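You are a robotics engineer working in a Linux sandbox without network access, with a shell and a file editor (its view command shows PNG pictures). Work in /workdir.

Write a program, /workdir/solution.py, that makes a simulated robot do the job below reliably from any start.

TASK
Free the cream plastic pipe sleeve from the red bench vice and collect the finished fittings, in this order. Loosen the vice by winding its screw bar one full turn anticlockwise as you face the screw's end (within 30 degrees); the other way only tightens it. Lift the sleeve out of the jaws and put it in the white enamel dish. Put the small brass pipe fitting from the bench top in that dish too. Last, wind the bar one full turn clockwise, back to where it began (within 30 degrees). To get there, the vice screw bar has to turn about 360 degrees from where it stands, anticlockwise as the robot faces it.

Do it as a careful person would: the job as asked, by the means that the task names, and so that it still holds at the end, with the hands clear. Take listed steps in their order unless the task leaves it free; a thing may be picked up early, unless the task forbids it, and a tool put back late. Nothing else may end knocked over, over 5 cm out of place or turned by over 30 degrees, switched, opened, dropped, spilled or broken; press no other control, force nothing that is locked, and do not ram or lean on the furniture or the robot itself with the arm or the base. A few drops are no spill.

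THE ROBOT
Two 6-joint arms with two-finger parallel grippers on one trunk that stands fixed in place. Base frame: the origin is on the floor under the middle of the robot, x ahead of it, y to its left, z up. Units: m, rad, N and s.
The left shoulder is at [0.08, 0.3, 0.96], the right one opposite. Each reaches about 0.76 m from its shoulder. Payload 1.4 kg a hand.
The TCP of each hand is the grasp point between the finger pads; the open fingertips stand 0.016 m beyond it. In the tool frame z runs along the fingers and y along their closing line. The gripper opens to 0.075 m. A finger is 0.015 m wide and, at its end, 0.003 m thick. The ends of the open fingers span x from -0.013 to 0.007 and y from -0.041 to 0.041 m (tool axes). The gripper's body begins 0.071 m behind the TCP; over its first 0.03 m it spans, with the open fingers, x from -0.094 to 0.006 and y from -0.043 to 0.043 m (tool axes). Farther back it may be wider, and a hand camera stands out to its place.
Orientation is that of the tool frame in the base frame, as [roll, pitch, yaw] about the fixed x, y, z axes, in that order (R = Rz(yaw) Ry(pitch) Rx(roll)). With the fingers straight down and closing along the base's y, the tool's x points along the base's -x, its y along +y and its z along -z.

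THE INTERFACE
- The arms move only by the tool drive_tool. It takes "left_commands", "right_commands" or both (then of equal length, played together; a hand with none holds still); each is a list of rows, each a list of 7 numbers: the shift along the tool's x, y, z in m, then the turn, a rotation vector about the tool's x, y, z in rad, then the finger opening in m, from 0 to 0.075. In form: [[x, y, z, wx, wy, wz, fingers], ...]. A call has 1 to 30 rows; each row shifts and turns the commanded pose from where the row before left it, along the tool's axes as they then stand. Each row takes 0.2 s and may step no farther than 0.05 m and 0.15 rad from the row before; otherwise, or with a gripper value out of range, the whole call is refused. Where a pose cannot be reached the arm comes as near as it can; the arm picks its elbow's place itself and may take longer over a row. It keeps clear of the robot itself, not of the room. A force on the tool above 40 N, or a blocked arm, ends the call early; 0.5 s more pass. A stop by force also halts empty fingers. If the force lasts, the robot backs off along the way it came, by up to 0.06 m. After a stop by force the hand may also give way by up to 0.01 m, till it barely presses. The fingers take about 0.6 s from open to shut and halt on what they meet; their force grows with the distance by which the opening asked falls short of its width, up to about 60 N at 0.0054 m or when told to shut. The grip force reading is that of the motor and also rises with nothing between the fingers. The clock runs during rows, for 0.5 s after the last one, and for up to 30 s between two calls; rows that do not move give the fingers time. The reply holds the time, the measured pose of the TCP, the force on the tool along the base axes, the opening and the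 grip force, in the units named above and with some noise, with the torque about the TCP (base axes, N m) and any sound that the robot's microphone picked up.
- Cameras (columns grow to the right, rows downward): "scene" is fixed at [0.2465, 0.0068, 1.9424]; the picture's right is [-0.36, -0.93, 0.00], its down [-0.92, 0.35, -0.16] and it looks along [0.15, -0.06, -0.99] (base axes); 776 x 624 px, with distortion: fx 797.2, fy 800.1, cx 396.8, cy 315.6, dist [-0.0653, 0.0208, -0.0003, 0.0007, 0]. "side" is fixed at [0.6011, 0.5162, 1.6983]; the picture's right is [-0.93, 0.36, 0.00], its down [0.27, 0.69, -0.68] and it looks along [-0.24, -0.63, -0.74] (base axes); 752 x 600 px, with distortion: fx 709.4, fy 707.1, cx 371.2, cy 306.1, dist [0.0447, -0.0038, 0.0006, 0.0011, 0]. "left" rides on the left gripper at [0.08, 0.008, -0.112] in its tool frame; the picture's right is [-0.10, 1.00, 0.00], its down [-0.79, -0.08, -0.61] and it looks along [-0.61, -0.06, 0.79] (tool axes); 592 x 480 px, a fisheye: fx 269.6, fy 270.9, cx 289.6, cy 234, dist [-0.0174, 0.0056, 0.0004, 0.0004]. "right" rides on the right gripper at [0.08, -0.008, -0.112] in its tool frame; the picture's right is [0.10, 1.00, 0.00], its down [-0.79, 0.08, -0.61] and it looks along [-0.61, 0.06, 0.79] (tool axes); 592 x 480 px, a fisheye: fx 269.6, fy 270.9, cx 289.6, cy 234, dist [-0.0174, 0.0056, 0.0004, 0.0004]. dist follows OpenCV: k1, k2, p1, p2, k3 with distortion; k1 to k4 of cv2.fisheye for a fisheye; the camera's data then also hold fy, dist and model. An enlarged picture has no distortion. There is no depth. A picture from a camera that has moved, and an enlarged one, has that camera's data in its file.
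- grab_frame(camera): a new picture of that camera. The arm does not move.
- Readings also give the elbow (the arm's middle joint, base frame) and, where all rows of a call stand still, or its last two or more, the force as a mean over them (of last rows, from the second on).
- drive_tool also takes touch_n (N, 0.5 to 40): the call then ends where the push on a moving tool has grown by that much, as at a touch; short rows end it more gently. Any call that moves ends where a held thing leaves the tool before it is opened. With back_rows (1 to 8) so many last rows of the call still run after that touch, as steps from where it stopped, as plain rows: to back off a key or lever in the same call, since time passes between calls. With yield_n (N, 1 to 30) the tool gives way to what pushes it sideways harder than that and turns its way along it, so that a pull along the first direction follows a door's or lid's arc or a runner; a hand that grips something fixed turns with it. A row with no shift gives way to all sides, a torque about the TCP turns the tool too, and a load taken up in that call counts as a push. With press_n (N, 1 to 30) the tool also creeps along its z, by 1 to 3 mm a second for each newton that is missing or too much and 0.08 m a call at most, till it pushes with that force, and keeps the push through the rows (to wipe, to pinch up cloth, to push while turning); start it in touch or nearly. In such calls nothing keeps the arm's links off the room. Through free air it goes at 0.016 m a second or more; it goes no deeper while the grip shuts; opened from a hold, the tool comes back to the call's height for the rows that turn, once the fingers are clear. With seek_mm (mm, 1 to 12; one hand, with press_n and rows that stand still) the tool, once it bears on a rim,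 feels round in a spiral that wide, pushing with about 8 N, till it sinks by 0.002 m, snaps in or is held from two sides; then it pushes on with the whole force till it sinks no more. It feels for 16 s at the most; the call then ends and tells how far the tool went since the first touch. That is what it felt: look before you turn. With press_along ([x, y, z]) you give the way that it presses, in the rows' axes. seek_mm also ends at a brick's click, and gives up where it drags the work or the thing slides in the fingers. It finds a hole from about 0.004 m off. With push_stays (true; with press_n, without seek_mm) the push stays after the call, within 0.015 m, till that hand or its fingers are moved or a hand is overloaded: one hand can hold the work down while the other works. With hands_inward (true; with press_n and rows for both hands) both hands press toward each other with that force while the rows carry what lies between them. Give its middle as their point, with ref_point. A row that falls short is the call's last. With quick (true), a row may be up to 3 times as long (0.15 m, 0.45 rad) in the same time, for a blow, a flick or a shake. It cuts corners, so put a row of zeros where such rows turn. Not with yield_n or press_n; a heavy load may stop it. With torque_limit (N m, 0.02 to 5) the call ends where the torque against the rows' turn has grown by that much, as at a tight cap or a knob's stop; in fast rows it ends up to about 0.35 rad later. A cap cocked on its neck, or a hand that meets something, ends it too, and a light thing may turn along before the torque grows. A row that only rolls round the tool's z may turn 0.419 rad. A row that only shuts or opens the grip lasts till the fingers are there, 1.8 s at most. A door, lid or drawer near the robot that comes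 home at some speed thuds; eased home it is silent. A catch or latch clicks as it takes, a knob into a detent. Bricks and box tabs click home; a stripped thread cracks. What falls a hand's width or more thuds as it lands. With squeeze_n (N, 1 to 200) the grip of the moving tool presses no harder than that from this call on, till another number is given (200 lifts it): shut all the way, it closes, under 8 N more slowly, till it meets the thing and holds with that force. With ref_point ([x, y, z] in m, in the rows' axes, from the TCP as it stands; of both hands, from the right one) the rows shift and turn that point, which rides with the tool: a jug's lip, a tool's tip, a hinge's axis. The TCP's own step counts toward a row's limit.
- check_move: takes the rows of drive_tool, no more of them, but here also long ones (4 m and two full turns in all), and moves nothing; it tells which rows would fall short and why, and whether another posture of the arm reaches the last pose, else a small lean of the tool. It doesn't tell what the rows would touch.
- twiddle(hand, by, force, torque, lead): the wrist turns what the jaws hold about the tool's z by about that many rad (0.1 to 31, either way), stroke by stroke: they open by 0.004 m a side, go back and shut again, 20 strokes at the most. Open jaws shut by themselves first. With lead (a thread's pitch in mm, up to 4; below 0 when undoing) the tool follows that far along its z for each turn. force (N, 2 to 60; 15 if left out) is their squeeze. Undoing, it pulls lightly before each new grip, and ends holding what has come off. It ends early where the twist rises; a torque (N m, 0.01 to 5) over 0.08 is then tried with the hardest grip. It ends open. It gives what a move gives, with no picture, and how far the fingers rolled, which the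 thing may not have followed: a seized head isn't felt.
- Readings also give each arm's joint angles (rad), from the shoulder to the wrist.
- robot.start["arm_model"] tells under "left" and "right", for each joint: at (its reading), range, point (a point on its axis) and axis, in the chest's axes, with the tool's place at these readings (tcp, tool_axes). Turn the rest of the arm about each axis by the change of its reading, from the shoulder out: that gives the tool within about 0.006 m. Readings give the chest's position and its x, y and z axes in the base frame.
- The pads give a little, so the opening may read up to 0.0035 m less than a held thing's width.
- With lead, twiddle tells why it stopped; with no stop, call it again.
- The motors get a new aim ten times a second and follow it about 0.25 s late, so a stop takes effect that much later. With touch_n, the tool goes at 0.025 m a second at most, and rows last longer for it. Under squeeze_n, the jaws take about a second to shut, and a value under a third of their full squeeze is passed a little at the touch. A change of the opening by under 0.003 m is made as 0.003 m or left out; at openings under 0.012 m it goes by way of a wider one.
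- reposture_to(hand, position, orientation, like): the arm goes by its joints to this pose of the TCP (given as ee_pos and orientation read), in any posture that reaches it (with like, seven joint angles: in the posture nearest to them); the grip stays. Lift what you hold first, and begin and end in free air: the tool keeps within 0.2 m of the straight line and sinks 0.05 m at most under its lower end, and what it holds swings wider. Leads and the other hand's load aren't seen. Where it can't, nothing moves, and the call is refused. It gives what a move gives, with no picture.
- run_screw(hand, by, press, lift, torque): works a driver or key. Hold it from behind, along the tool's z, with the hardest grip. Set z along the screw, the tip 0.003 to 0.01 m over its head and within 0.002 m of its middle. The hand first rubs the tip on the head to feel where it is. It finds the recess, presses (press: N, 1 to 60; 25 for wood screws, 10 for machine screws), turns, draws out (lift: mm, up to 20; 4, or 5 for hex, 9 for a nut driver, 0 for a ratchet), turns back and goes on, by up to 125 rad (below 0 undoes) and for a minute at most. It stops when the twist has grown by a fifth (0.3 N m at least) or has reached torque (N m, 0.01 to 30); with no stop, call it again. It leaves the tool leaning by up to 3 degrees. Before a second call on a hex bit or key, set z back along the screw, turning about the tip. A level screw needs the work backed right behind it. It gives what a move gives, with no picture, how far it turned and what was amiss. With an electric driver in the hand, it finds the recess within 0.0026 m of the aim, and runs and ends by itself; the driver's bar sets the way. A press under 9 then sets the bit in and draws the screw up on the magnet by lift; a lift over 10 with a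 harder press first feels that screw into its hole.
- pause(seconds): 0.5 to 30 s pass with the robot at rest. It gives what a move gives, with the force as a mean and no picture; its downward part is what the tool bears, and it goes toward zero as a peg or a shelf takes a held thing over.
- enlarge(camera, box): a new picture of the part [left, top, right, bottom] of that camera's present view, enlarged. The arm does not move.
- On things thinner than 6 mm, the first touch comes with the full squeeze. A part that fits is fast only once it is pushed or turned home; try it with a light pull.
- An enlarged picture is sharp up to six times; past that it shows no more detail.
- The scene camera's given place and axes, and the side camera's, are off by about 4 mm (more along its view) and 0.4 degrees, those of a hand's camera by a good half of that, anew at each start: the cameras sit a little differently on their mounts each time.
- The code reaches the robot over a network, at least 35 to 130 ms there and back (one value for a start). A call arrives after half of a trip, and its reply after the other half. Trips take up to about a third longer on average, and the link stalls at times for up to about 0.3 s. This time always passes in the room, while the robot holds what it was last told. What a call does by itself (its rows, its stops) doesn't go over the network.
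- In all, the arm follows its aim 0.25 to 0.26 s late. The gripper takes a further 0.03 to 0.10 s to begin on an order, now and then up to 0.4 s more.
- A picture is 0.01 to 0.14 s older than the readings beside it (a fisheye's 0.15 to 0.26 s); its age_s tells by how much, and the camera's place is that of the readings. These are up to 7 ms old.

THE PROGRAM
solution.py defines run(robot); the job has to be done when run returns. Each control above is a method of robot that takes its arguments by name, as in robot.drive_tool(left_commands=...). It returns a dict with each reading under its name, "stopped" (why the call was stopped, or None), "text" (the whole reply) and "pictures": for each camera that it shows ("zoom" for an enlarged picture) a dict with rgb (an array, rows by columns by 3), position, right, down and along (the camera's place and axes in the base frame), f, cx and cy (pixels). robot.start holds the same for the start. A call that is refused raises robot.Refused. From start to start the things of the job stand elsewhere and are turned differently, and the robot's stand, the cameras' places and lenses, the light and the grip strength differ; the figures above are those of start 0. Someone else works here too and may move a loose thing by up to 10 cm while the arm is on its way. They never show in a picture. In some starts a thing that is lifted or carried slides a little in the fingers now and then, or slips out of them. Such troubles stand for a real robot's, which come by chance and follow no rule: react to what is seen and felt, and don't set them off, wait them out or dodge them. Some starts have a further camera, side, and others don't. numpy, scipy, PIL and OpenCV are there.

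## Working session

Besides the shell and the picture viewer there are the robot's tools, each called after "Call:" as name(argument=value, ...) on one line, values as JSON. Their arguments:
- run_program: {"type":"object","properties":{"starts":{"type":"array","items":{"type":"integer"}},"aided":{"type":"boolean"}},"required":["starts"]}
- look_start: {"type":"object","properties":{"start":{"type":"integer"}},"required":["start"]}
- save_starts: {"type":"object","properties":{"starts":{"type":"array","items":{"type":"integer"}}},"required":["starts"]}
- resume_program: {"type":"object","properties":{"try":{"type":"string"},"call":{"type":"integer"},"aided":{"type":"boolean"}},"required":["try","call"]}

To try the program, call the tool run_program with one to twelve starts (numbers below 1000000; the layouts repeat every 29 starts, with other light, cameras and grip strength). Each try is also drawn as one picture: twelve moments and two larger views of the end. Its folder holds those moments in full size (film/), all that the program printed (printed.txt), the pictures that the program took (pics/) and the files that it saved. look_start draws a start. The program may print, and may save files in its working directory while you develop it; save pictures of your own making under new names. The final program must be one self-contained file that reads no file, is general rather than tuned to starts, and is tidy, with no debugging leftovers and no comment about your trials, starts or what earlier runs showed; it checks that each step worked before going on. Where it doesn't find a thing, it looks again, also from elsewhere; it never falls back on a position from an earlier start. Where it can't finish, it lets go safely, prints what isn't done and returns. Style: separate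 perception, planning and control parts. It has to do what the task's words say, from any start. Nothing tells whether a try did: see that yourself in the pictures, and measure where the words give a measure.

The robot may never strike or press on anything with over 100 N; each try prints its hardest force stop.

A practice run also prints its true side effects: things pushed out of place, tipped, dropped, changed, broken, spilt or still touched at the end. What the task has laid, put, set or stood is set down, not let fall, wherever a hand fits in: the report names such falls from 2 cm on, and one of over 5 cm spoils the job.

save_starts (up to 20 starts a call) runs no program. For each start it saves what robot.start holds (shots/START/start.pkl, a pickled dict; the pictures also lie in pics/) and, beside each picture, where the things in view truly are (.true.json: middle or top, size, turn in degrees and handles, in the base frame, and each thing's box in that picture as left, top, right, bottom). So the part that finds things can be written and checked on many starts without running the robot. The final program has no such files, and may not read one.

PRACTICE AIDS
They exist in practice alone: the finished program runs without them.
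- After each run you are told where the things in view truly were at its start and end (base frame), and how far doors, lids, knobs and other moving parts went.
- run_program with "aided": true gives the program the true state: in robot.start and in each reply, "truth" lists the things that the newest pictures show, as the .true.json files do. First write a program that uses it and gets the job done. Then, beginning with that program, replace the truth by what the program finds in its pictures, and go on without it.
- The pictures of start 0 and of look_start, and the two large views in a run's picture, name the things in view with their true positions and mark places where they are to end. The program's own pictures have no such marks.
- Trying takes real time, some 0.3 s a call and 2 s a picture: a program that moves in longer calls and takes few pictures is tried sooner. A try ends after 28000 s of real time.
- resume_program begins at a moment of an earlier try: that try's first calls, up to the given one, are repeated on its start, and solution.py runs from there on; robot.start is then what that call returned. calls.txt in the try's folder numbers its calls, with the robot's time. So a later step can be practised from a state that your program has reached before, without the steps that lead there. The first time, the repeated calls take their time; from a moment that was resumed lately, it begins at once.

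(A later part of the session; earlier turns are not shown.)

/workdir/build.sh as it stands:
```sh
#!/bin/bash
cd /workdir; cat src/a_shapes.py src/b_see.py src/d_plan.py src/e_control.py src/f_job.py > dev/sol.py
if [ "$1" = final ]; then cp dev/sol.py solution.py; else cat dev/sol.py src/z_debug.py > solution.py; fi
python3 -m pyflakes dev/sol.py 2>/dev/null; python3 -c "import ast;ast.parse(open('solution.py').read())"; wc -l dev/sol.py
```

Call:
run_program(starts=[3010,3011,3012,3013,3014,3015,3016,3017,3018,3019])

```text
start 3010: the program ran to its end; ended at 241 s after 120 calls; force stops 0; side effects: none; picture: runs/030_start3010/film.png
truly, at the start (base frame, m): vice screw bar middle [0.369, -0.149, 0.95], turned to 2160.0 degrees (shut 0.0, open 200.0); pvc sleeve middle [0.461, -0.151, 1.04], turned -1.0 degrees; enamel dish middle [0.565, 0.126, 0.922], turned 176.0 degrees; brass nipple middle [0.598, 0.389, 0.917], turned -154.0 degrees; vice jaw middle [0.444, -0.151, 0.974], slid to 0.036 (shut 0.0, open 0.08); pipe coupling middle [0.572, 0.52, 0.922], turned -1.0 degrees; light bulb middle [0.674, 0.277, 0.957], turned -1.0 degrees; compressor switch middle [0.563, -0.478, 0.715], turned to -0.0 degrees (shut 0.0, open 44.0); water pump pliers middle [0.683, 0.394, 0.75], turned -1.0 degrees; pipe coupling middle [0.576, 0.579, 0.922], turned -1.0 degrees; pliers drawer middle [0.691, 0.394, 0.756], slid to 0.0 (shut 0.0, open 0.3); compressor relief valve middle [0.562, -0.538, 0.706], slid to -0.0 (shut 0.0, open 0.003); blown light bulb middle [0.717, 0.186, 0.957], turned -1.0 degrees; light bulb middle [0.764, 0.275, 0.957], turned -1.0 degrees; pipe coupling middle [0.582, 0.634, 0.922], turned -1.0 degrees; pipe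 welder switch middle [0.686, 0.624, 0.954], turned to -0.0 degrees (shut 0.0, open 44.0)
truly, at the end (base frame, m): vice screw bar middle [0.369, -0.149, 0.95], turned to 2157.5 degrees (shut 0.0, open 200.0); pvc sleeve middle [0.584, 0.125, 0.925], turned -78.0 degrees; enamel dish middle [0.565, 0.126, 0.922], turned 176.0 degrees; brass nipple middle [0.548, 0.144, 0.921], turned 92.0 degrees; vice jaw middle [0.444, -0.151, 0.974], slid to 0.036 (shut 0.0, open 0.08); pipe coupling middle [0.572, 0.52, 0.922], turned -1.0 degrees; light bulb middle [0.674, 0.277, 0.957], turned -1.0 degrees; pipe coupling middle [0.576, 0.579, 0.922], turned -1.0 degrees
truly, parts that move: vice screw bar turns from 0 (shut) to 200 (open) degrees: 2160 at the start, 2157.5 to 2526.4 on the way, 2157.5 at the end; vice jaw slides from 0 (shut) to 80 (open) mm: 36 at the start, 36 to 42.1 on the way, 36 at the end; compressor switch turns from 0 (shut) to 44 (open) degrees: -0 at the start, -0 to -0 on the way, -0 at the end; pliers drawer slides from 0 (shut) to 300 (open) mm: 0 at the start, 0 to 0 on the way, 0 at the end; compressor relief valve slides from 0 (shut) to 3 (open) mm: -0 at the start, -0 to -0 on the way, -0 at the end; pipe welder switch turns from 0 (shut) to 44 (open) degrees: -0 at the start, -0 to -0 on the way, -0 at the end; bench grinder switch turns from -7 (shut) to 7 (open) degrees: -7 at the start, -7 to -7 on the way, -7 at the end; lamp tester button slides from 0 (shut) to 3 (open) mm: -0 at the start, -0 to -0 on the way, -0 at the end

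start 3011: the program ran to its end; ended at 241 s after 121 calls; force stops 0; side effects: none; picture: runs/030_start3011/film.png
truly, at the start (base frame, m): vice screw bar middle [0.452, -0.196, 0.949], turned to 2160.0 degrees (shut 0.0, open 200.0); pvc sleeve middle [0.543, -0.205, 1.039], turned -5.0 degrees; enamel dish middle [0.677, -0.064, 0.921], turned 143.0 degrees; brass nipple middle [0.686, 0.194, 0.916], turned -79.0 degrees; vice jaw middle [0.526, -0.203, 0.973], slid to 0.036 (shut 0.0, open 0.08); pipe coupling middle [0.7, 0.458, 0.921], turned -5.0 degrees; pipe coupling middle [0.708, 0.516, 0.921], turned -5.0 degrees; tape measure middle [0.79, 0.205, 0.774], turned -5.0 degrees; pipe coupling middle [0.718, 0.571, 0.921], turned -5.0 degrees; compressor switch middle [0.623, -0.538, 0.714], turned to -0.0 degrees (shut 0.0, open 44.0); pliers drawer middle [0.81, 0.324, 0.755], slid to 0.0 (shut 0.0, open 0.3); pliers middle [0.81, 0.416, 0.749], turned -5.0 degrees
truly, at the end (base frame, m): vice screw bar middle [0.452, -0.196, 0.949], turned to 2161.3 degrees (shut 0.0, open 200.0); pvc sleeve middle [0.676, -0.075, 0.929], turned -4.0 degrees; enamel dish middle [0.676, -0.063, 0.921], turned 142.0 degrees; brass nipple middle [0.657, -0.048, 0.92], turned -123.0 degrees; vice jaw middle [0.526, -0.203, 0.973], slid to 0.036 (shut 0.0, open 0.08)
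truly, parts that move: vice screw bar turns from 0 (shut) to 200 (open) degrees: 2160 at the start, 2160 to 2524.3 on the way, 2161.3 at the end; vice jaw slides from 0 (shut) to 80 (open) mm: 36 at the start, 36 to 42.1 on the way, 36 at the end; compressor switch turns from 0 (shut) to 44 (open) degrees: -0 at the start, -0 to -0 on the way, -0 at the end; pliers drawer slides from 0 (shut) to 300 (open) mm: 0 at the start, 0 to 0 on the way, 0 at the end; bench grinder switch turns from -7 (shut) to 7 (open) degrees: -7 at the start, -7 to -7 on the way, -7 at the end; bench grinder wheels turns from 0 (shut) to 180 (open) degrees: 0 at the start, 0 to 0 on the way, 0 at the end; pipe welder switch turns from 0 (shut) to 44 (open) degrees: -0 at the start, -0 to -0 on the way, -0 at the end; lamp tester button slides from 0 (shut) to 3 (open) mm: -0 at the start, -0 to -0 on the way, -0 at the end

start 3012: the program ran to its end; ended at 249 s after 132 calls; force stops 0; side effects: none; picture: runs/030_start3012/film.png
truly, at the start (base frame, m): vice screw bar middle [0.416, -0.288, 0.954], turned to 2160.0 degrees (shut 0.0, open 200.0); pvc sleeve middle [0.508, -0.29, 1.045], turned -2.0 degrees; enamel dish middle [0.702, -0.146, 0.927], turned -150.0 degrees; brass nipple middle [0.562, 0.197, 0.922], turned -83.0 degrees; pipe coupling middle [0.622, 0.381, 0.926], turned -1.0 degrees; pipe coupling middle [0.627, 0.439, 0.926], turned -1.0 degrees; pipe coupling middle [0.633, 0.494, 0.926], turned -1.0 degrees; pliers middle [0.735, 0.347, 0.754], turned -1.0 degrees; water pump pliers middle [0.733, 0.254, 0.754], turned -1.0 degrees; light bulb middle [0.724, 0.159, 0.961], turned -1.0 degrees; pliers drawer middle [0.74, 0.254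, 0.761], slid to 0.0 (shut 0.0, open 0.3); vice jaw middle [0.491, -0.29, 0.978], slid to 0.036 (shut 0.0, open 0.08); compressor switch middle [0.609, -0.617, 0.72], turned to -0.0 degrees (shut 0.0, open 44.0); compressor relief valve middle [0.607, -0.678, 0.711], slid to -0.0 (shut 0.0, open 0.003); pipe welder switch middle [0.737, 0.484, 0.959], turned to -0.0 degrees (shut 0.0, open 44.0); cross screwdriver middle [0.602, 0.658, 0.924], turned 79.0 degrees
truly, at the end (base frame, m): vice screw bar middle [0.416, -0.288, 0.954], turned to 2161.2 degrees (shut 0.0, open 200.0); pvc sleeve middle [0.711, -0.141, 0.935], turned -17.0 degrees; enamel dish middle [0.702, -0.146, 0.927], turned -150.0 degrees; brass nipple middle [0.682, -0.151, 0.926], turned -79.0 degrees; vice jaw middle [0.491, -0.29, 0.978], slid to 0.036 (shut 0.0, open 0.08); pipe coupling middle [0.622, 0.381, 0.926], turned -1.0 degrees; pipe coupling middle [0.627, 0.439, 0.926], turned -1.0 degrees
truly, parts that move: vice screw bar turns from 0 (shut) to 200 (open) degrees: 2160 at the start, 2160 to 2521.5 on the way, 2161.2 at the end; pliers drawer slides from 0 (shut) to 300 (open) mm: 0 at the start, 0 to 0 on the way, 0 at the end; vice jaw slides from 0 (shut) to 80 (open) mm: 36 at the start, 36 to 42 on the way, 36 at the end; compressor switch turns from 0 (shut) to 44 (open) degrees: -0 at the start, -0 to -0 on the way, -0 at the end; compressor relief valve slides from 0 (shut) to 3 (open) mm: -0 at the start, -0 to -0 on the way, -0 at the end; pipe welder switch turns from 0 (shut) to 44 (open) degrees: -0 at the start, -0 to -0 on the way, -0 at the end; bench grinder switch turns from -7 (shut) to 7 (open) degrees: -7 at the start, -7 to -7 on the way, -7 at the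 end; bench grinder wheels turns from 0 (shut) to 180 (open) degrees: 0 at the start, 0 to 0 on the way, 0 at the end

start 3013: the program ran to its end; ended at 241 s after 123 calls; force stops 0; side effects: none; picture: runs/030_start3013/film.png
truly, at the start (base frame, m): vice screw bar middle [0.412, -0.151, 0.94], turned to 2160.0 degrees (shut 0.0, open 200.0); pvc sleeve middle [0.504, -0.145, 1.031], turned 4.0 degrees; enamel dish middle [0.553, 0.109, 0.913], turned -20.0 degrees; brass nipple middle [0.53, 0.464, 0.908], turned -46.0 degrees; vice jaw middle [0.487, -0.146, 0.964], slid to 0.036 (shut 0.0, open 0.08); pipe coupling middle [0.553, 0.534, 0.912], turned 4.0 degrees; light bulb middle [0.676, 0.314, 0.947], turned 4.0 degrees; water pump pliers middle [0.675, 0.418, 0.74], turned 4.0 degrees; pipe coupling middle [0.552, 0.593, 0.912], turned 4.0 degrees; pliers drawer middle [0.683, 0.419, 0.747], slid to 0.0 (shut 0.0, open 0.3); compressor switch middle [0.635, -0.461, 0.706], turned to -0.0 degrees (shut 0.0, open 44.0); blown light bulb middle [0.728, 0.228, 0.947], turned 4.0 degrees; pliers middle [0.669, 0.511, 0.74], turned 4.0 degrees; light bulb middle [0.766, 0.321, 0.947], turned 4.0 degrees; compressor relief valve middle [0.64, -0.521, 0.697], slid to -0.0 (shut 0.0, open 0.003); pipe coupling middle [0.553, 0.648, 0.912], turned 4.0 degrees
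truly, at the end (base frame, m): vice screw bar middle [0.412, -0.151, 0.94], turned to 2159.9 degrees (shut 0.0, open 200.0); pvc sleeve middle [0.559, 0.115, 0.921], turned -13.0 degrees; enamel dish middle [0.553, 0.109, 0.913], turned -20.0 degrees; brass nipple middle [0.541, 0.081, 0.912], turned -38.0 degrees; vice jaw middle [0.487, -0.146, 0.964], slid to 0.036 (shut 0.0, open 0.08); pipe coupling middle [0.553, 0.534, 0.912], turned 4.0 degrees; light bulb middle [0.676, 0.314, 0.947], turned 4.0 degrees
truly, parts that move: vice screw bar turns from 0 (shut) to 200 (open) degrees: 2160 at the start, 2159.9 to 2517.6 on the way, 2159.9 at the end; vice jaw slides from 0 (shut) to 80 (open) mm: 36 at the start, 36 to 42 on the way, 36 at the end; pliers drawer slides from 0 (shut) to 300 (open) mm: 0 at the start, 0 to 0 on the way, 0 at the end; compressor switch turns from 0 (shut) to 44 (open) degrees: -0 at the start, -0 to -0 on the way, -0 at the end; compressor relief valve slides from 0 (shut) to 3 (open) mm: -0 at the start, -0 to -0 on the way, -0 at the end; pipe welder switch turns from 0 (shut) to 44 (open) degrees: -0 at the start, -0 to -0 on the way, -0 at the end; bench grinder switch turns from -7 (shut) to 7 (open) degrees: -7 at the start, -7 to -7 on the way, -7 at the end; lamp tester button slides from 0 (shut) to 3 (open) mm: -0 at the start, -0 to -0 on the way, -0 at the end

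start 3014: the program ran to its end; ended at 275 s after 142 calls; force stops 0; side effects: none; picture: runs/030_start3014/film.png
truly, at the start (base frame, m): vice screw bar middle [0.403, -0.097, 0.937], turned to 2160.0 degrees (shut 0.0, open 200.0); pvc sleeve middle [0.495, -0.094, 1.027], turned 2.0 degrees; enamel dish middle [0.577, 0.074, 0.909], turned -19.0 degrees; brass nipple middle [0.534, 0.335, 0.905], turned -79.0 degrees; vice jaw middle [0.478, -0.095, 0.961], slid to 0.036 (shut 0.0, open 0.08); compressor switch middle [0.613, -0.416, 0.702], turned to -0.0 degrees (shut 0.0, open 44.0); pipe coupling middle [0.572, 0.582, 0.909], turned 2.0 degrees; compressor relief valve middle [0.615, -0.476, 0.694], slid to -0.0 (shut 0.0, open 0.003); light bulb middle [0.733, 0.283, 0.944], turned 2.0 degrees; pliers drawer middle [0.697, 0.462, 0.743], slid to 0.0 (shut 0.0, open 0.3); pipe coupling middle [0.574, 0.64, 0.909], turned 2.0 degrees; blown light bulb middle [0.78, 0.194, 0.944], turned 2.0 degrees; light bulb middle [0.823, 0.285, 0.944], turned 2.0 degrees; pipe coupling middle [0.578, 0.696, 0.909], turned 2.0 degrees
truly, at the end (base frame, m): vice screw bar middle [0.403, -0.097, 0.937], turned to 2158.3 degrees (shut 0.0, open 200.0); pvc sleeve middle [0.593, 0.063, 0.913], turned -72.0 degrees; enamel dish middle [0.577, 0.074, 0.909], turned -19.0 degrees; brass nipple middle [0.557, 0.094, 0.909], turned -124.0 degrees; vice jaw middle [0.478, -0.095, 0.961], slid to 0.036 (shut 0.0, open 0.08)
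truly, parts that move: vice screw bar turns from 0 (shut) to 200 (open) degrees: 2160 at the start, 2158.3 to 2523.7 on the way, 2158.3 at the end; vice jaw slides from 0 (shut) to 80 (open) mm: 36 at the start, 36 to 42.1 on the way, 36 at the end; compressor switch turns from 0 (shut) to 44 (open) degrees: -0 at the start, -0 to -0 on the way, -0 at the end; compressor relief valve slides from 0 (shut) to 3 (open) mm: -0 at the start, -0 to -0 on the way, -0 at the end; pliers drawer slides from 0 (shut) to 300 (open) mm: 0 at the start, 0 to 0 on the way, 0 at the end; bench grinder switch turns from -7 (shut) to 7 (open) degrees: -7 at the start, -7 to -7 on the way, -7 at the end; bench grinder wheels turns from 0 (shut) to 180 (open) degrees: 0 at the start, 0 to 0 on the way, 0 at the end; pipe welder switch turns from 0 (shut) to 44 (open) degrees: -0 at the start, -0 to -0 on the way, -0 at the end
Collecting the brass fitting: it is not in the fingers.

start 3015: the program ran to its end; ended at 253 s after 123 calls; force stops 0; side effects: none; picture: runs/030_start3015/film.png
truly, at the start (base frame, m): vice screw bar middle [0.367, -0.219, 0.943], turned to 2160.0 degrees (shut 0.0, open 200.0); pvc sleeve middle [0.459, -0.225, 1.033], turned -4.0 degrees; enamel dish middle [0.562, 0.013, 0.915], turned -86.0 degrees; brass nipple middle [0.592, 0.223, 0.911], turned -92.0 degrees; vice jaw middle [0.442, -0.224, 0.967], slid to 0.036 (shut 0.0, open 0.08); pipe coupling middle [0.6, 0.441, 0.915], turned -4.0 degrees; pipe coupling middle [0.607, 0.499, 0.915], turned -4.0 degrees; light bulb middle [0.692, 0.202, 0.95], turned -4.0 degrees; compressor relief valve middle [0.542, -0.616, 0.7], slid to -0.0 (shut 0.0, open 0.003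); water pump pliers middle [0.705, 0.31, 0.743], turned -4.0 degrees; pipe coupling middle [0.615, 0.554, 0.915], turned -4.0 degrees; pliers drawer middle [0.713, 0.31, 0.749], slid to 0.0 (shut 0.0, open 0.3); blown light bulb middle [0.731, 0.109, 0.95], turned -4.0 degrees; pipe welder switch middle [0.718, 0.54, 0.948], turned to -0.0 degrees (shut 0.0, open 44.0); light bulb middle [0.782, 0.196, 0.95], turned -4.0 degrees
truly, at the end (base frame, m): vice screw bar middle [0.367, -0.219, 0.943], turned to 2162.9 degrees (shut 0.0, open 200.0); pvc sleeve middle [0.553, 0.01, 0.924], turned -9.0 degrees; enamel dish middle [0.562, 0.013, 0.915], turned -86.0 degrees; brass nipple middle [0.585, 0.014, 0.914], turned -58.0 degrees; vice jaw middle [0.441, -0.224, 0.967], slid to 0.036 (shut 0.0, open 0.08); pipe coupling middle [0.6, 0.441, 0.915], turned -4.0 degrees; pipe coupling middle [0.607, 0.499, 0.915], turned -4.0 degrees
truly, parts that move: vice screw bar turns from 0 (shut) to 200 (open) degrees: 2160 at the start, 2160 to 2518.8 on the way, 2162.9 at the end; vice jaw slides from 0 (shut) to 80 (open) mm: 36 at the start, 36 to 42 on the way, 36 at the end; compressor relief valve slides from 0 (shut) to 3 (open) mm: -0 at the start, -0 to -0 on the way, -0 at the end; pliers drawer slides from 0 (shut) to 300 (open) mm: 0 at the start, 0 to 0 on the way, 0 at the end; pipe welder switch turns from 0 (shut) to 44 (open) degrees: -0 at the start, -0 to -0 on the way, -0 at the end; compressor switch turns from 0 (shut) to 44 (open) degrees: -0 at the start, -0 to -0 on the way, -0 at the end; bench grinder switch turns from -7 (shut) to 7 (open) degrees: -7 at the start, -7 to -7 on the way, -7 at the end; lamp tester button slides from 0 (shut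) to 3 (open) mm: -0 at the start, -0 to -0 on the way, -0 at the end

start 3016: the program ran to its end; ended at 245 s after 122 calls; force stops 0; side effects: none; picture: runs/030_start3016/film.png
truly, at the start (base frame, m): vice screw bar middle [0.621, -0.137, 0.955], turned to 2160.0 degrees (shut 0.0, open 200.0); pvc sleeve middle [0.691, -0.078, 1.045], turned 40.0 degrees; enamel dish middle [0.633, 0.107, 0.927], turned -51.0 degrees; brass nipple middle [0.543, 0.233, 0.922], turned 25.0 degrees; pipe coupling middle [0.335, 0.502, 0.927], turned 40.0 degrees; light bulb middle [0.572, 0.304, 0.962], turned 40.0 degrees; water pump pliers middle [0.502, 0.479, 0.755], turned 40.0 degrees; tape measure middle [0.578, 0.386, 0.78], turned 40.0 degrees; pliers drawer middle [0.507, 0.484, 0.761], slid to 0.0 (shut 0.0, open 0.3); pipe coupling middle [0.269, 0.595, 0.927], turned 40.0 degrees; vice jaw middle [0.678, -0.089, 0.979], slid to 0.036 (shut 0.0, open 0.08); light bulb middle [0.641, 0.361, 0.962], turned 40.0 degrees; blown light bulb middle [0.664, 0.263, 0.962], turned 40.0 degrees; pipe welder switch middle [0.353, 0.655, 0.959], turned to -0.0 degrees (shut 0.0, open 44.0)
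truly, at the end (base frame, m): vice screw bar middle [0.621, -0.137, 0.955], turned to 2158.6 degrees (shut 0.0, open 200.0); pvc sleeve middle [0.65, 0.117, 0.93], turned -62.0 degrees; enamel dish middle [0.633, 0.107, 0.927], turned -51.0 degrees; brass nipple middle [0.614, 0.107, 0.926], turned -24.0 degrees; pipe coupling middle [0.335, 0.502, 0.927], turned 40.0 degrees; pipe coupling middle [0.3, 0.549, 0.927], turned 40.0 degrees; pipe coupling middle [0.269, 0.595, 0.927], turned 40.0 degrees; light bulb middle [0.572, 0.304, 0.962], turned 40.0 degrees; pipe welder switch middle [0.353, 0.655, 0.959], turned to -0.0 degrees (shut 0.0, open 44.0); light bulb middle [0.641, 0.361, 0.962], turned 40.0 degrees; blown light bulb middle [0.664, 0.263, 0.962], turned 40.0 degrees; water pump pliers middle [0.502, 0.479, 0.755], turned 40.0 degrees
truly, parts that move: vice screw bar turns from 0 (shut) to 200 (open) degrees: 2160 at the start, 2158.6 to 2520.5 on the way, 2158.6 at the end; pliers drawer slides from 0 (shut) to 300 (open) mm: 0 at the start, 0 to 0 on the way, 0 at the end; vice jaw slides from 0 (shut) to 80 (open) mm: 36 at the start, 36 to 42 on the way, 36 at the end; pipe welder switch turns from 0 (shut) to 44 (open) degrees: -0 at the start, -0 to -0 on the way, -0 at the end; compressor switch turns from 0 (shut) to 44 (open) degrees: -0 at the start, -0 to -0 on the way, -0 at the end; compressor relief valve slides from 0 (shut) to 3 (open) mm: -0 at the start, -0 to -0 on the way, -0 at the end; bench grinder switch turns from -7 (shut) to 7 (open) degrees: -7 at the start, -7 to -7 on the way, -7 at the end; lamp tester button slides from 0 (shut) to 3 (open) mm: -0 at the start, -0 to -0 on the way, -0 at the end

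start 3017: the program ran to its end; ended at 243 s after 126 calls; force stops 0; side effects: none; picture: runs/030_start3017/film.png
truly, at the start (base frame, m): vice screw bar middle [0.376, -0.161, 0.946], turned to 2160.0 degrees (shut 0.0, open 200.0); pvc sleeve middle [0.468, -0.169, 1.036], turned -5.0 degrees; enamel dish middle [0.548, -0.033, 0.918], turned -120.0 degrees; brass nipple middle [0.553, 0.294, 0.913], turned 35.0 degrees; vice jaw middle [0.451, -0.167, 0.97], slid to 0.036 (shut 0.0, open 0.08); pipe coupling middle [0.625, 0.493, 0.918], turned -5.0 degrees; compressor switch middle [0.547, -0.502, 0.711], turned to -0.0 degrees (shut 0.0, open 44.0); pipe coupling middle [0.634, 0.551, 0.918], turned -5.0 degrees; compressor relief valve middle [0.542, -0.562, 0.702], slid to -0.0 (shut 0.0, open 0.003); water pump pliers middle [0.727, 0.359, 0.746], turned -5.0 degrees; pliers drawer middle [0.735, 0.359, 0.752], slid to 0.0 (shut 0.0, open 0.3); light bulb middle [0.747, 0.177, 0.953], turned -5.0 degrees; pipe coupling middle [0.644, 0.606, 0.918], turned -5.0 degrees
truly, at the end (base frame, m): vice screw bar middle [0.376, -0.161, 0.946], turned to 2161.3 degrees (shut 0.0, open 200.0); pvc sleeve middle [0.558, -0.054, 0.926], turned -34.0 degrees; enamel dish middle [0.547, -0.032, 0.918], turned -119.0 degrees; brass nipple middle [0.537, -0.015, 0.917], turned 50.0 degrees; vice jaw middle [0.451, -0.167, 0.97], slid to 0.036 (shut 0.0, open 0.08); pipe coupling middle [0.625, 0.493, 0.918], turned -5.0 degrees
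truly, parts that move: vice screw bar turns from 0 (shut) to 200 (open) degrees: 2160 at the start, 2160 to 2513 on the way, 2161.3 at the end; vice jaw slides from 0 (shut) to 80 (open) mm: 36 at the start, 36 to 41.9 on the way, 36 at the end; compressor switch turns from 0 (shut) to 44 (open) degrees: -0 at the start, -0 to -0 on the way, -0 at the end; compressor relief valve slides from 0 (shut) to 3 (open) mm: -0 at the start, -0 to -0 on the way, -0 at the end; pliers drawer slides from 0 (shut) to 300 (open) mm: 0 at the start, 0 to 0 on the way, 0 at the end; bench grinder switch turns from -7 (shut) to 7 (open) degrees: -7 at the start, -7 to -7 on the way, -7 at the end; pipe welder switch turns from 0 (shut) to 44 (open) degrees: -0 at the start, -0 to -0 on the way, -0 at the end; lamp tester button slides from 0 (shut) to 3 (open) mm: -0 at the start, -0 to -0 on the way, -0 at the end

start 3018: the program ran to its end; ended at 245 s after 122 calls; force stops 0; side effects: none; picture: runs/030_start3018/film.png
truly, at the start (base frame, m): vice screw bar middle [0.376, -0.179, 0.949], turned to 2160.0 degrees (shut 0.0, open 200.0); pvc sleeve middle [0.467, -0.186, 1.04], turned -5.0 degrees; enamel dish middle [0.547, 0.08, 0.922], turned -101.0 degrees; brass nipple middle [0.531, 0.25, 0.917], turned 11.0 degrees; vice jaw middle [0.45, -0.184, 0.973], slid to 0.036 (shut 0.0, open 0.08); pipe coupling middle [0.617, 0.478, 0.921], turned -5.0 degrees; compressor switch middle [0.55, -0.518, 0.715], turned to -0.0 degrees (shut 0.0, open 44.0); light bulb middle [0.703, 0.197, 0.956], turned -5.0 degrees; pipe coupling middle [0.625, 0.536, 0.921], turned -5.0 degrees; water pump pliers middle [0.721, 0.345, 0.749], turned -5.0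 degrees; pliers drawer middle [0.728, 0.345, 0.756], slid to 0.0 (shut 0.0, open 0.3); compressor relief valve middle [0.545, -0.578, 0.706], slid to -0.0 (shut 0.0, open 0.003); pipe coupling middle [0.634, 0.591, 0.921], turned -5.0 degrees; blown light bulb middle [0.74, 0.103, 0.956], turned -5.0 degrees; light bulb middle [0.792, 0.189, 0.956], turned -5.0 degrees; pipe welder switch middle [0.737, 0.575, 0.954], turned to -0.0 degrees (shut 0.0, open 44.0)
truly, at the end (base frame, m): vice screw bar middle [0.376, -0.179, 0.949], turned to 2160.3 degrees (shut 0.0, open 200.0); pvc sleeve middle [0.571, 0.084, 0.925], turned 8.0 degrees; enamel dish middle [0.548, 0.08, 0.922], turned -101.0 degrees; brass nipple middle [0.531, 0.078, 0.921], turned 94.0 degrees; vice jaw middle [0.45, -0.184, 0.973], slid to 0.036 (shut 0.0, open 0.08); pipe coupling middle [0.617, 0.478, 0.921], turned -5.0 degrees
truly, parts that move: vice screw bar turns from 0 (shut) to 200 (open) degrees: 2160 at the start, 2160 to 2516.5 on the way, 2160.3 at the end; vice jaw slides from 0 (shut) to 80 (open) mm: 36 at the start, 36 to 41.9 on the way, 36 at the end; compressor switch turns from 0 (shut) to 44 (open) degrees: -0 at the start, -0 to -0 on the way, -0 at the end; pliers drawer slides from 0 (shut) to 300 (open) mm: 0 at the start, 0 to 0 on the way, 0 at the end; compressor relief valve slides from 0 (shut) to 3 (open) mm: -0 at the start, -0 to -0 on the way, -0 at the end; pipe welder switch turns from 0 (shut) to 44 (open) degrees: -0 at the start, -0 to -0 on the way, -0 at the end; bench grinder switch turns from -7 (shut) to 7 (open) degrees: -7 at the start, -7 to -7 on the way, -7 at the end; lamp tester button slides from 0 (shut) to 3 (open) mm: -0 at the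 start, -0 to -0 on the way, -0 at the end

start 3019: the program ran to its end; ended at 251 s after 127 calls; force stops 0; side effects: none; picture: runs/030_start3019/film.png
truly, at the start (base frame, m): vice screw bar middle [0.375, -0.141, 0.938], turned to 2160.0 degrees (shut 0.0, open 200.0); pvc sleeve middle [0.467, -0.143, 1.028], turned -1.0 degrees; enamel dish middle [0.686, -0.08, 0.91], turned -55.0 degrees; brass nipple middle [0.507, 0.372, 0.905], turned 143.0 degrees; vice jaw middle [0.45, -0.143, 0.962], slid to 0.036 (shut 0.0, open 0.08); light bulb middle [0.625, 0.225, 0.945], turned -1.0 degrees; pipe coupling middle [0.574, 0.529, 0.91], turned -1.0 degrees; compressor switch middle [0.571, -0.469, 0.703], turned to -0.0 degrees (shut 0.0, open 44.0); blown light bulb middle [0.669, 0.134, 0.945], turned -1.0 degrees; water pump pliers middle [0.686, 0.403, 0.738], turned -1.0 degrees; light bulb middle [0.715, 0.223, 0.945], turned -1.0 degrees; pipe coupling middle [0.579, 0.588, 0.91], turned -1.0 degrees; compressor relief valve middle [0.57, -0.53, 0.694], slid to -0.0 (shut 0.0, open 0.003); pliers drawer middle [0.694, 0.403, 0.744], slid to 0.0 (shut 0.0, open 0.3); pipe coupling middle [0.585, 0.643, 0.91], turned -1.0 degrees; pipe welder switch middle [0.688, 0.634, 0.942], turned to -0.0 degrees (shut 0.0, open 44.0)
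truly, at the end (base frame, m): vice screw bar middle [0.375, -0.141, 0.938], turned to 2158.2 degrees (shut 0.0, open 200.0); pvc sleeve middle [0.705, -0.088, 0.918], turned -18.0 degrees; enamel dish middle [0.687, -0.081, 0.91], turned -55.0 degrees; brass nipple middle [0.663, -0.077, 0.909], turned 148.0 degrees; vice jaw middle [0.45, -0.143, 0.962], slid to 0.036 (shut 0.0, open 0.08); light bulb middle [0.625, 0.225, 0.945], turned -1.0 degrees; pipe coupling middle [0.574, 0.529, 0.91], turned -1.0 degrees
truly, parts that move: vice screw bar turns from 0 (shut) to 200 (open) degrees: 2160 at the start, 2158.2 to 2525.1 on the way, 2158.2 at the end; vice jaw slides from 0 (shut) to 80 (open) mm: 36 at the start, 36 to 42.1 on the way, 36 at the end; compressor switch turns from 0 (shut) to 44 (open) degrees: -0 at the start, -0 to -0 on the way, -0 at the end; compressor relief valve slides from 0 (shut) to 3 (open) mm: -0 at the start, -0 to -0 on the way, -0 at the end; pliers drawer slides from 0 (shut) to 300 (open) mm: 0 at the start, 0 to 0 on the way, 0 at the end; pipe welder switch turns from 0 (shut) to 44 (open) degrees: -0 at the start, -0 to -0 on the way, -0 at the end; bench grinder switch turns from -7 (shut) to 7 (open) degrees: -7 at the start, -7 to -7 on the way, -7 at the end; bench grinder wheels turns from 0 (shut) to 180 (open) degrees: 0 at the start, 0 to 0 on the way, 0 at the end
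```

```bash
cd /workdir && cp solution.py dev/final_v2.py; awk '$1>68 && $1<116{printf "%s:%s:%s ", $1,$2,substr($4,1,4)}' runs/030_start3014/calls.txt; echo; python3 - <<'E'
import cv2,glob,numpy as np,os
F=sorted(glob.glob('/workdir/runs/030_start3014/pics/*.png')); print([os.path.basename(f)[:-4] for f in F[28:]])
L=[f for f in F if 'left' in f and int(os.path.basename(f)[:3])>85][:6]
ims=[cv2.putText(cv2.resize(cv2.imread(f),(370,300)),os.path.basename(f)[:3],(5,290),0,.7,(0,255,255),2) for f in L]
while len(ims)<6: ims.append(0*ims[0])
cv2.imwrite('/workdir/v/s14.png',np.vstack([np.hstack(ims[:3]),np.hstack(ims[3:])]))
E
```

```text
69:123.1:driv 70:124.7:driv 71:126.5:driv 72:128.1:driv 73:130.8:driv 74:135.5:driv 75:135.6:grab 76:135.7:enla 77:136.3:enla 78:136.9:grab 79:137.0:enla 80:137.6:enla 81:144.3:driv 82:148.2:driv 83:148.3:grab 84:150.6:driv 85:150.7:grab 86:152.9:driv 87:154.7:driv 88:156.5:driv 89:159.3:driv 90:164.2:driv 91:166.3:driv 92:168.8:driv 93:170.4:driv 94:172.2:driv 95:176.6:driv 96:176.6:grab 97:176.8:enla 98:177.3:enla 99:185.1:driv 100:189.0:driv 101:189.0:grab 102:191.1:driv 103:191.2:grab 104:193.5:driv 105:195.1:driv 106:196.7:driv 107:199.4:driv 108:204.1:driv 109:204.2:grab 110:206.4:driv 111:208.2:driv 112:209.2:driv 113:210.8:driv 114:213.6:driv 115:217.8:driv 
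['062_right', '065_scene', '066_zoom', '067_zoom', '071_left', '073_left', '081_left', '091_scene', '092_zoom', '093_zoom', '094_scene', '095_zoom', '096_zoom', '100_left', '102_left', '116_scene', '117_zoom', '118_zoom', '122_left', '124_left', '131_left', '139_scene', '140_zoom', '141_zoom', '144_right', '153_right', '158_right', '167_right']
```

View /workdir/v/s14.png

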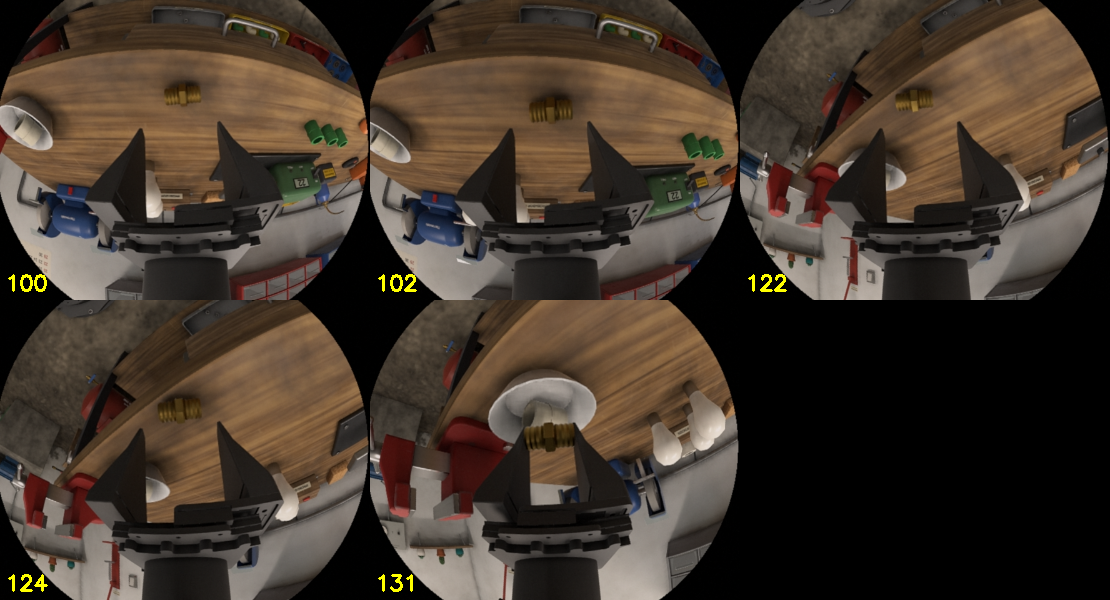

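```bash
cd /workdir && ./build.sh
```

```text
1820 dev/sol.py
```

Call:
run_program(starts=[3014], aided=true)

```text
start 3014: the program ran to its end; ended at 237 s after 124 calls; force stops 0; side effects: none; picture: runs/031_start3014/film.png
truly, at the start (base frame, m): vice screw bar middle [0.403, -0.097, 0.937], turned to 2160.0 degrees (shut 0.0, open 200.0); pvc sleeve middle [0.495, -0.094, 1.027], turned 2.0 degrees; enamel dish middle [0.577, 0.074, 0.909], turned -19.0 degrees; brass nipple middle [0.534, 0.335, 0.905], turned -79.0 degrees; vice jaw middle [0.478, -0.095, 0.961], slid to 0.036 (shut 0.0, open 0.08); compressor switch middle [0.613, -0.416, 0.702], turned to -0.0 degrees (shut 0.0, open 44.0); pipe coupling middle [0.572, 0.582, 0.909], turned 2.0 degrees; compressor relief valve middle [0.615, -0.476, 0.694], slid to -0.0 (shut 0.0, open 0.003); light bulb middle [0.733, 0.283, 0.944], turned 2.0 degrees; pliers drawer middle [0.697, 0.462, 0.743], slid to 0.0 (shut 0.0, open 0.3); pipe coupling middle [0.574, 0.64, 0.909], turned 2.0 degrees; blown light bulb middle [0.78, 0.194, 0.944], turned 2.0 degrees; light bulb middle [0.823, 0.285, 0.944], turned 2.0 degrees; pipe coupling middle [0.578, 0.696, 0.909], turned 2.0 degrees
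truly, at the end (base frame, m): vice screw bar middle [0.403, -0.097, 0.937], turned to 2162.1 degrees (shut 0.0, open 200.0); pvc sleeve middle [0.592, 0.069, 0.913], turned -73.0 degrees; enamel dish middle [0.577, 0.074, 0.909], turned -19.0 degrees; brass nipple middle [0.563, 0.103, 0.908], turned -148.0 degrees; vice jaw middle [0.478, -0.095, 0.961], slid to 0.036 (shut 0.0, open 0.08)
truly, parts that move: vice screw bar turns from 0 (shut) to 200 (open) degrees: 2160 at the start, 2159.9 to 2524.5 on the way, 2162.1 at the end; vice jaw slides from 0 (shut) to 80 (open) mm: 36 at the start, 36 to 42.1 on the way, 36 at the end; compressor switch turns from 0 (shut) to 44 (open) degrees: -0 at the start, -0 to -0 on the way, -0 at the end; compressor relief valve slides from 0 (shut) to 3 (open) mm: -0 at the start, -0 to -0 on the way, -0 at the end; pliers drawer slides from 0 (shut) to 300 (open) mm: 0 at the start, 0 to 0 on the way, 0 at the end; bench grinder switch turns from -7 (shut) to 7 (open) degrees: -7 at the start, -7 to -7 on the way, -7 at the end; bench grinder wheels turns from 0 (shut) to 180 (open) degrees: 0 at the start, 0 to 0 on the way, 0 at the end; pipe welder switch turns from 0 (shut) to 44 (open) degrees: -0 at the start, -0 to -0 on the way, -0 at the end
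```

```bash
cd /workdir && ./build.sh final; cmp solution.py dev/final_v2.py; d=$(ls runs | grep start3014 | tail -1); sed -E 's/ +/ /g; s/\[ /[/g; s/err \[[^]]*\] \[[^]]*\]//; s/SURVEY.*\| brass/SURVEY/' runs/$d/log.txt | awk '/== pick/{n++} n==2' | grep -v -E 'grasp|plan_|reach miss' | cut -c1-170 | head -26
```

```text
1820 dev/sol.py
134.5 #79 == pick left
142.4 #80 send l 1 at [-131.8 402.1 157.3]  f [1. 0.7 1.3] w 0.0662
146.2 #81 send l 14 at [126. 422.7 36.9]  f [-9.2 -1. -3.5] w 0.0662
146.2 #82 PLACE left brass fitting 0.00/0.98/0.94 [4. 2. -3.6 0.2 -0.8 -0.3] err [-4.6 -4.7 9. -0.1 1.1 0. ]
148.6 #83 send l 8 at [135.8 424.6 7.9]  f [-0.5 -0.7 1.4] w 0.0662
148.6 #84 PLACE left brass fitting 0.00/0.98/0.93 [0.4 -0.1 0.2 0. -0.2 -0. ] err [-5. -4.7 8.7 -0.1 1.2 0. ]
151.0 #85 send l 8 at [137.8 425.7 -24.8]  f [-0.6 -0.9 1.8] w 0.0662
152.8 #86 send l 1 at [138.4 427.2 -25.8]  f [2.3 -0.1 2.7] w 0.0394
154.5 #87 send l 6 at [135.7 427.2 -14.6]  f [-4.3 -0.7 -2.2] w 0.0394
157.3 #88 send l 11 at [126. 425.9 36.6]  f [-0.8 0.2 -2.7] w 0.0394
157.3 #88 == put_in_dish left
163.1 #89 send l 18 at [146.4 194.3 49.3]  f [-5.4 3.6 -2.6] w 0.0394
163.1 #90 PLACE left Dish 0.87/0.84 [-3. 0. 3.9 0.9 0.7 0.6] err [-0.1 -1.3 3.7 -0.4 0.4 -0.6]
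165.4 #91 send l 8 at [158.3 187.8 10.1]  f [-1.8 2. 0.2] w 0.0394
167.2 #92 send l 6 at [159.3 189.3 -12.7]  f [-4.9 3. -1.1] w 0.0394
168.2 #93 send l 1 at [159.9 189.1 -12.5]  f [1.9 0.1 1.8] w 0.0533
169.8 #94 send l 5 at [159.6 188.4 0.8]  f [-4.4 1.3 -1. ] w 0.0533
172.6 #95 send l 11 at [150.4 191.8 61.8]  f [-3.2 3. -1.7] w 0.0533
172.6 #95 == search_for 
177.0 #96 send l 17 at [-133.2 403.6 157. ]  f [1.1 -1.3 3.3] w 0.0533
177.0 #99 SURVEY fitting [164.3 194.4 -27.9] [0.9 0.5 0. ] [166.4 194.7 -29. ] 15 bulbs 5 clutter 1447
177.0 #99 == wind 
177.0 #99 crank R 1.5 [94.6 -9.9 -30.9]
177.0 #99 crank R 1.5 [94.6 -9.9 -30.9]
177.0 #99 crank L 1199.0 [99.9 -0. -5.2]
177.0 #99 crank L 1199.0 [99.9 -0. -5.2]
```

```bash
cd /workdir && cmp solution.py dev/final_v2.py && wc -l solution.py && grep -nE "open\(|pickle|imwrite|truth|\.save\(" solution.py; echo done
```

```text
1820 solution.py
done
```

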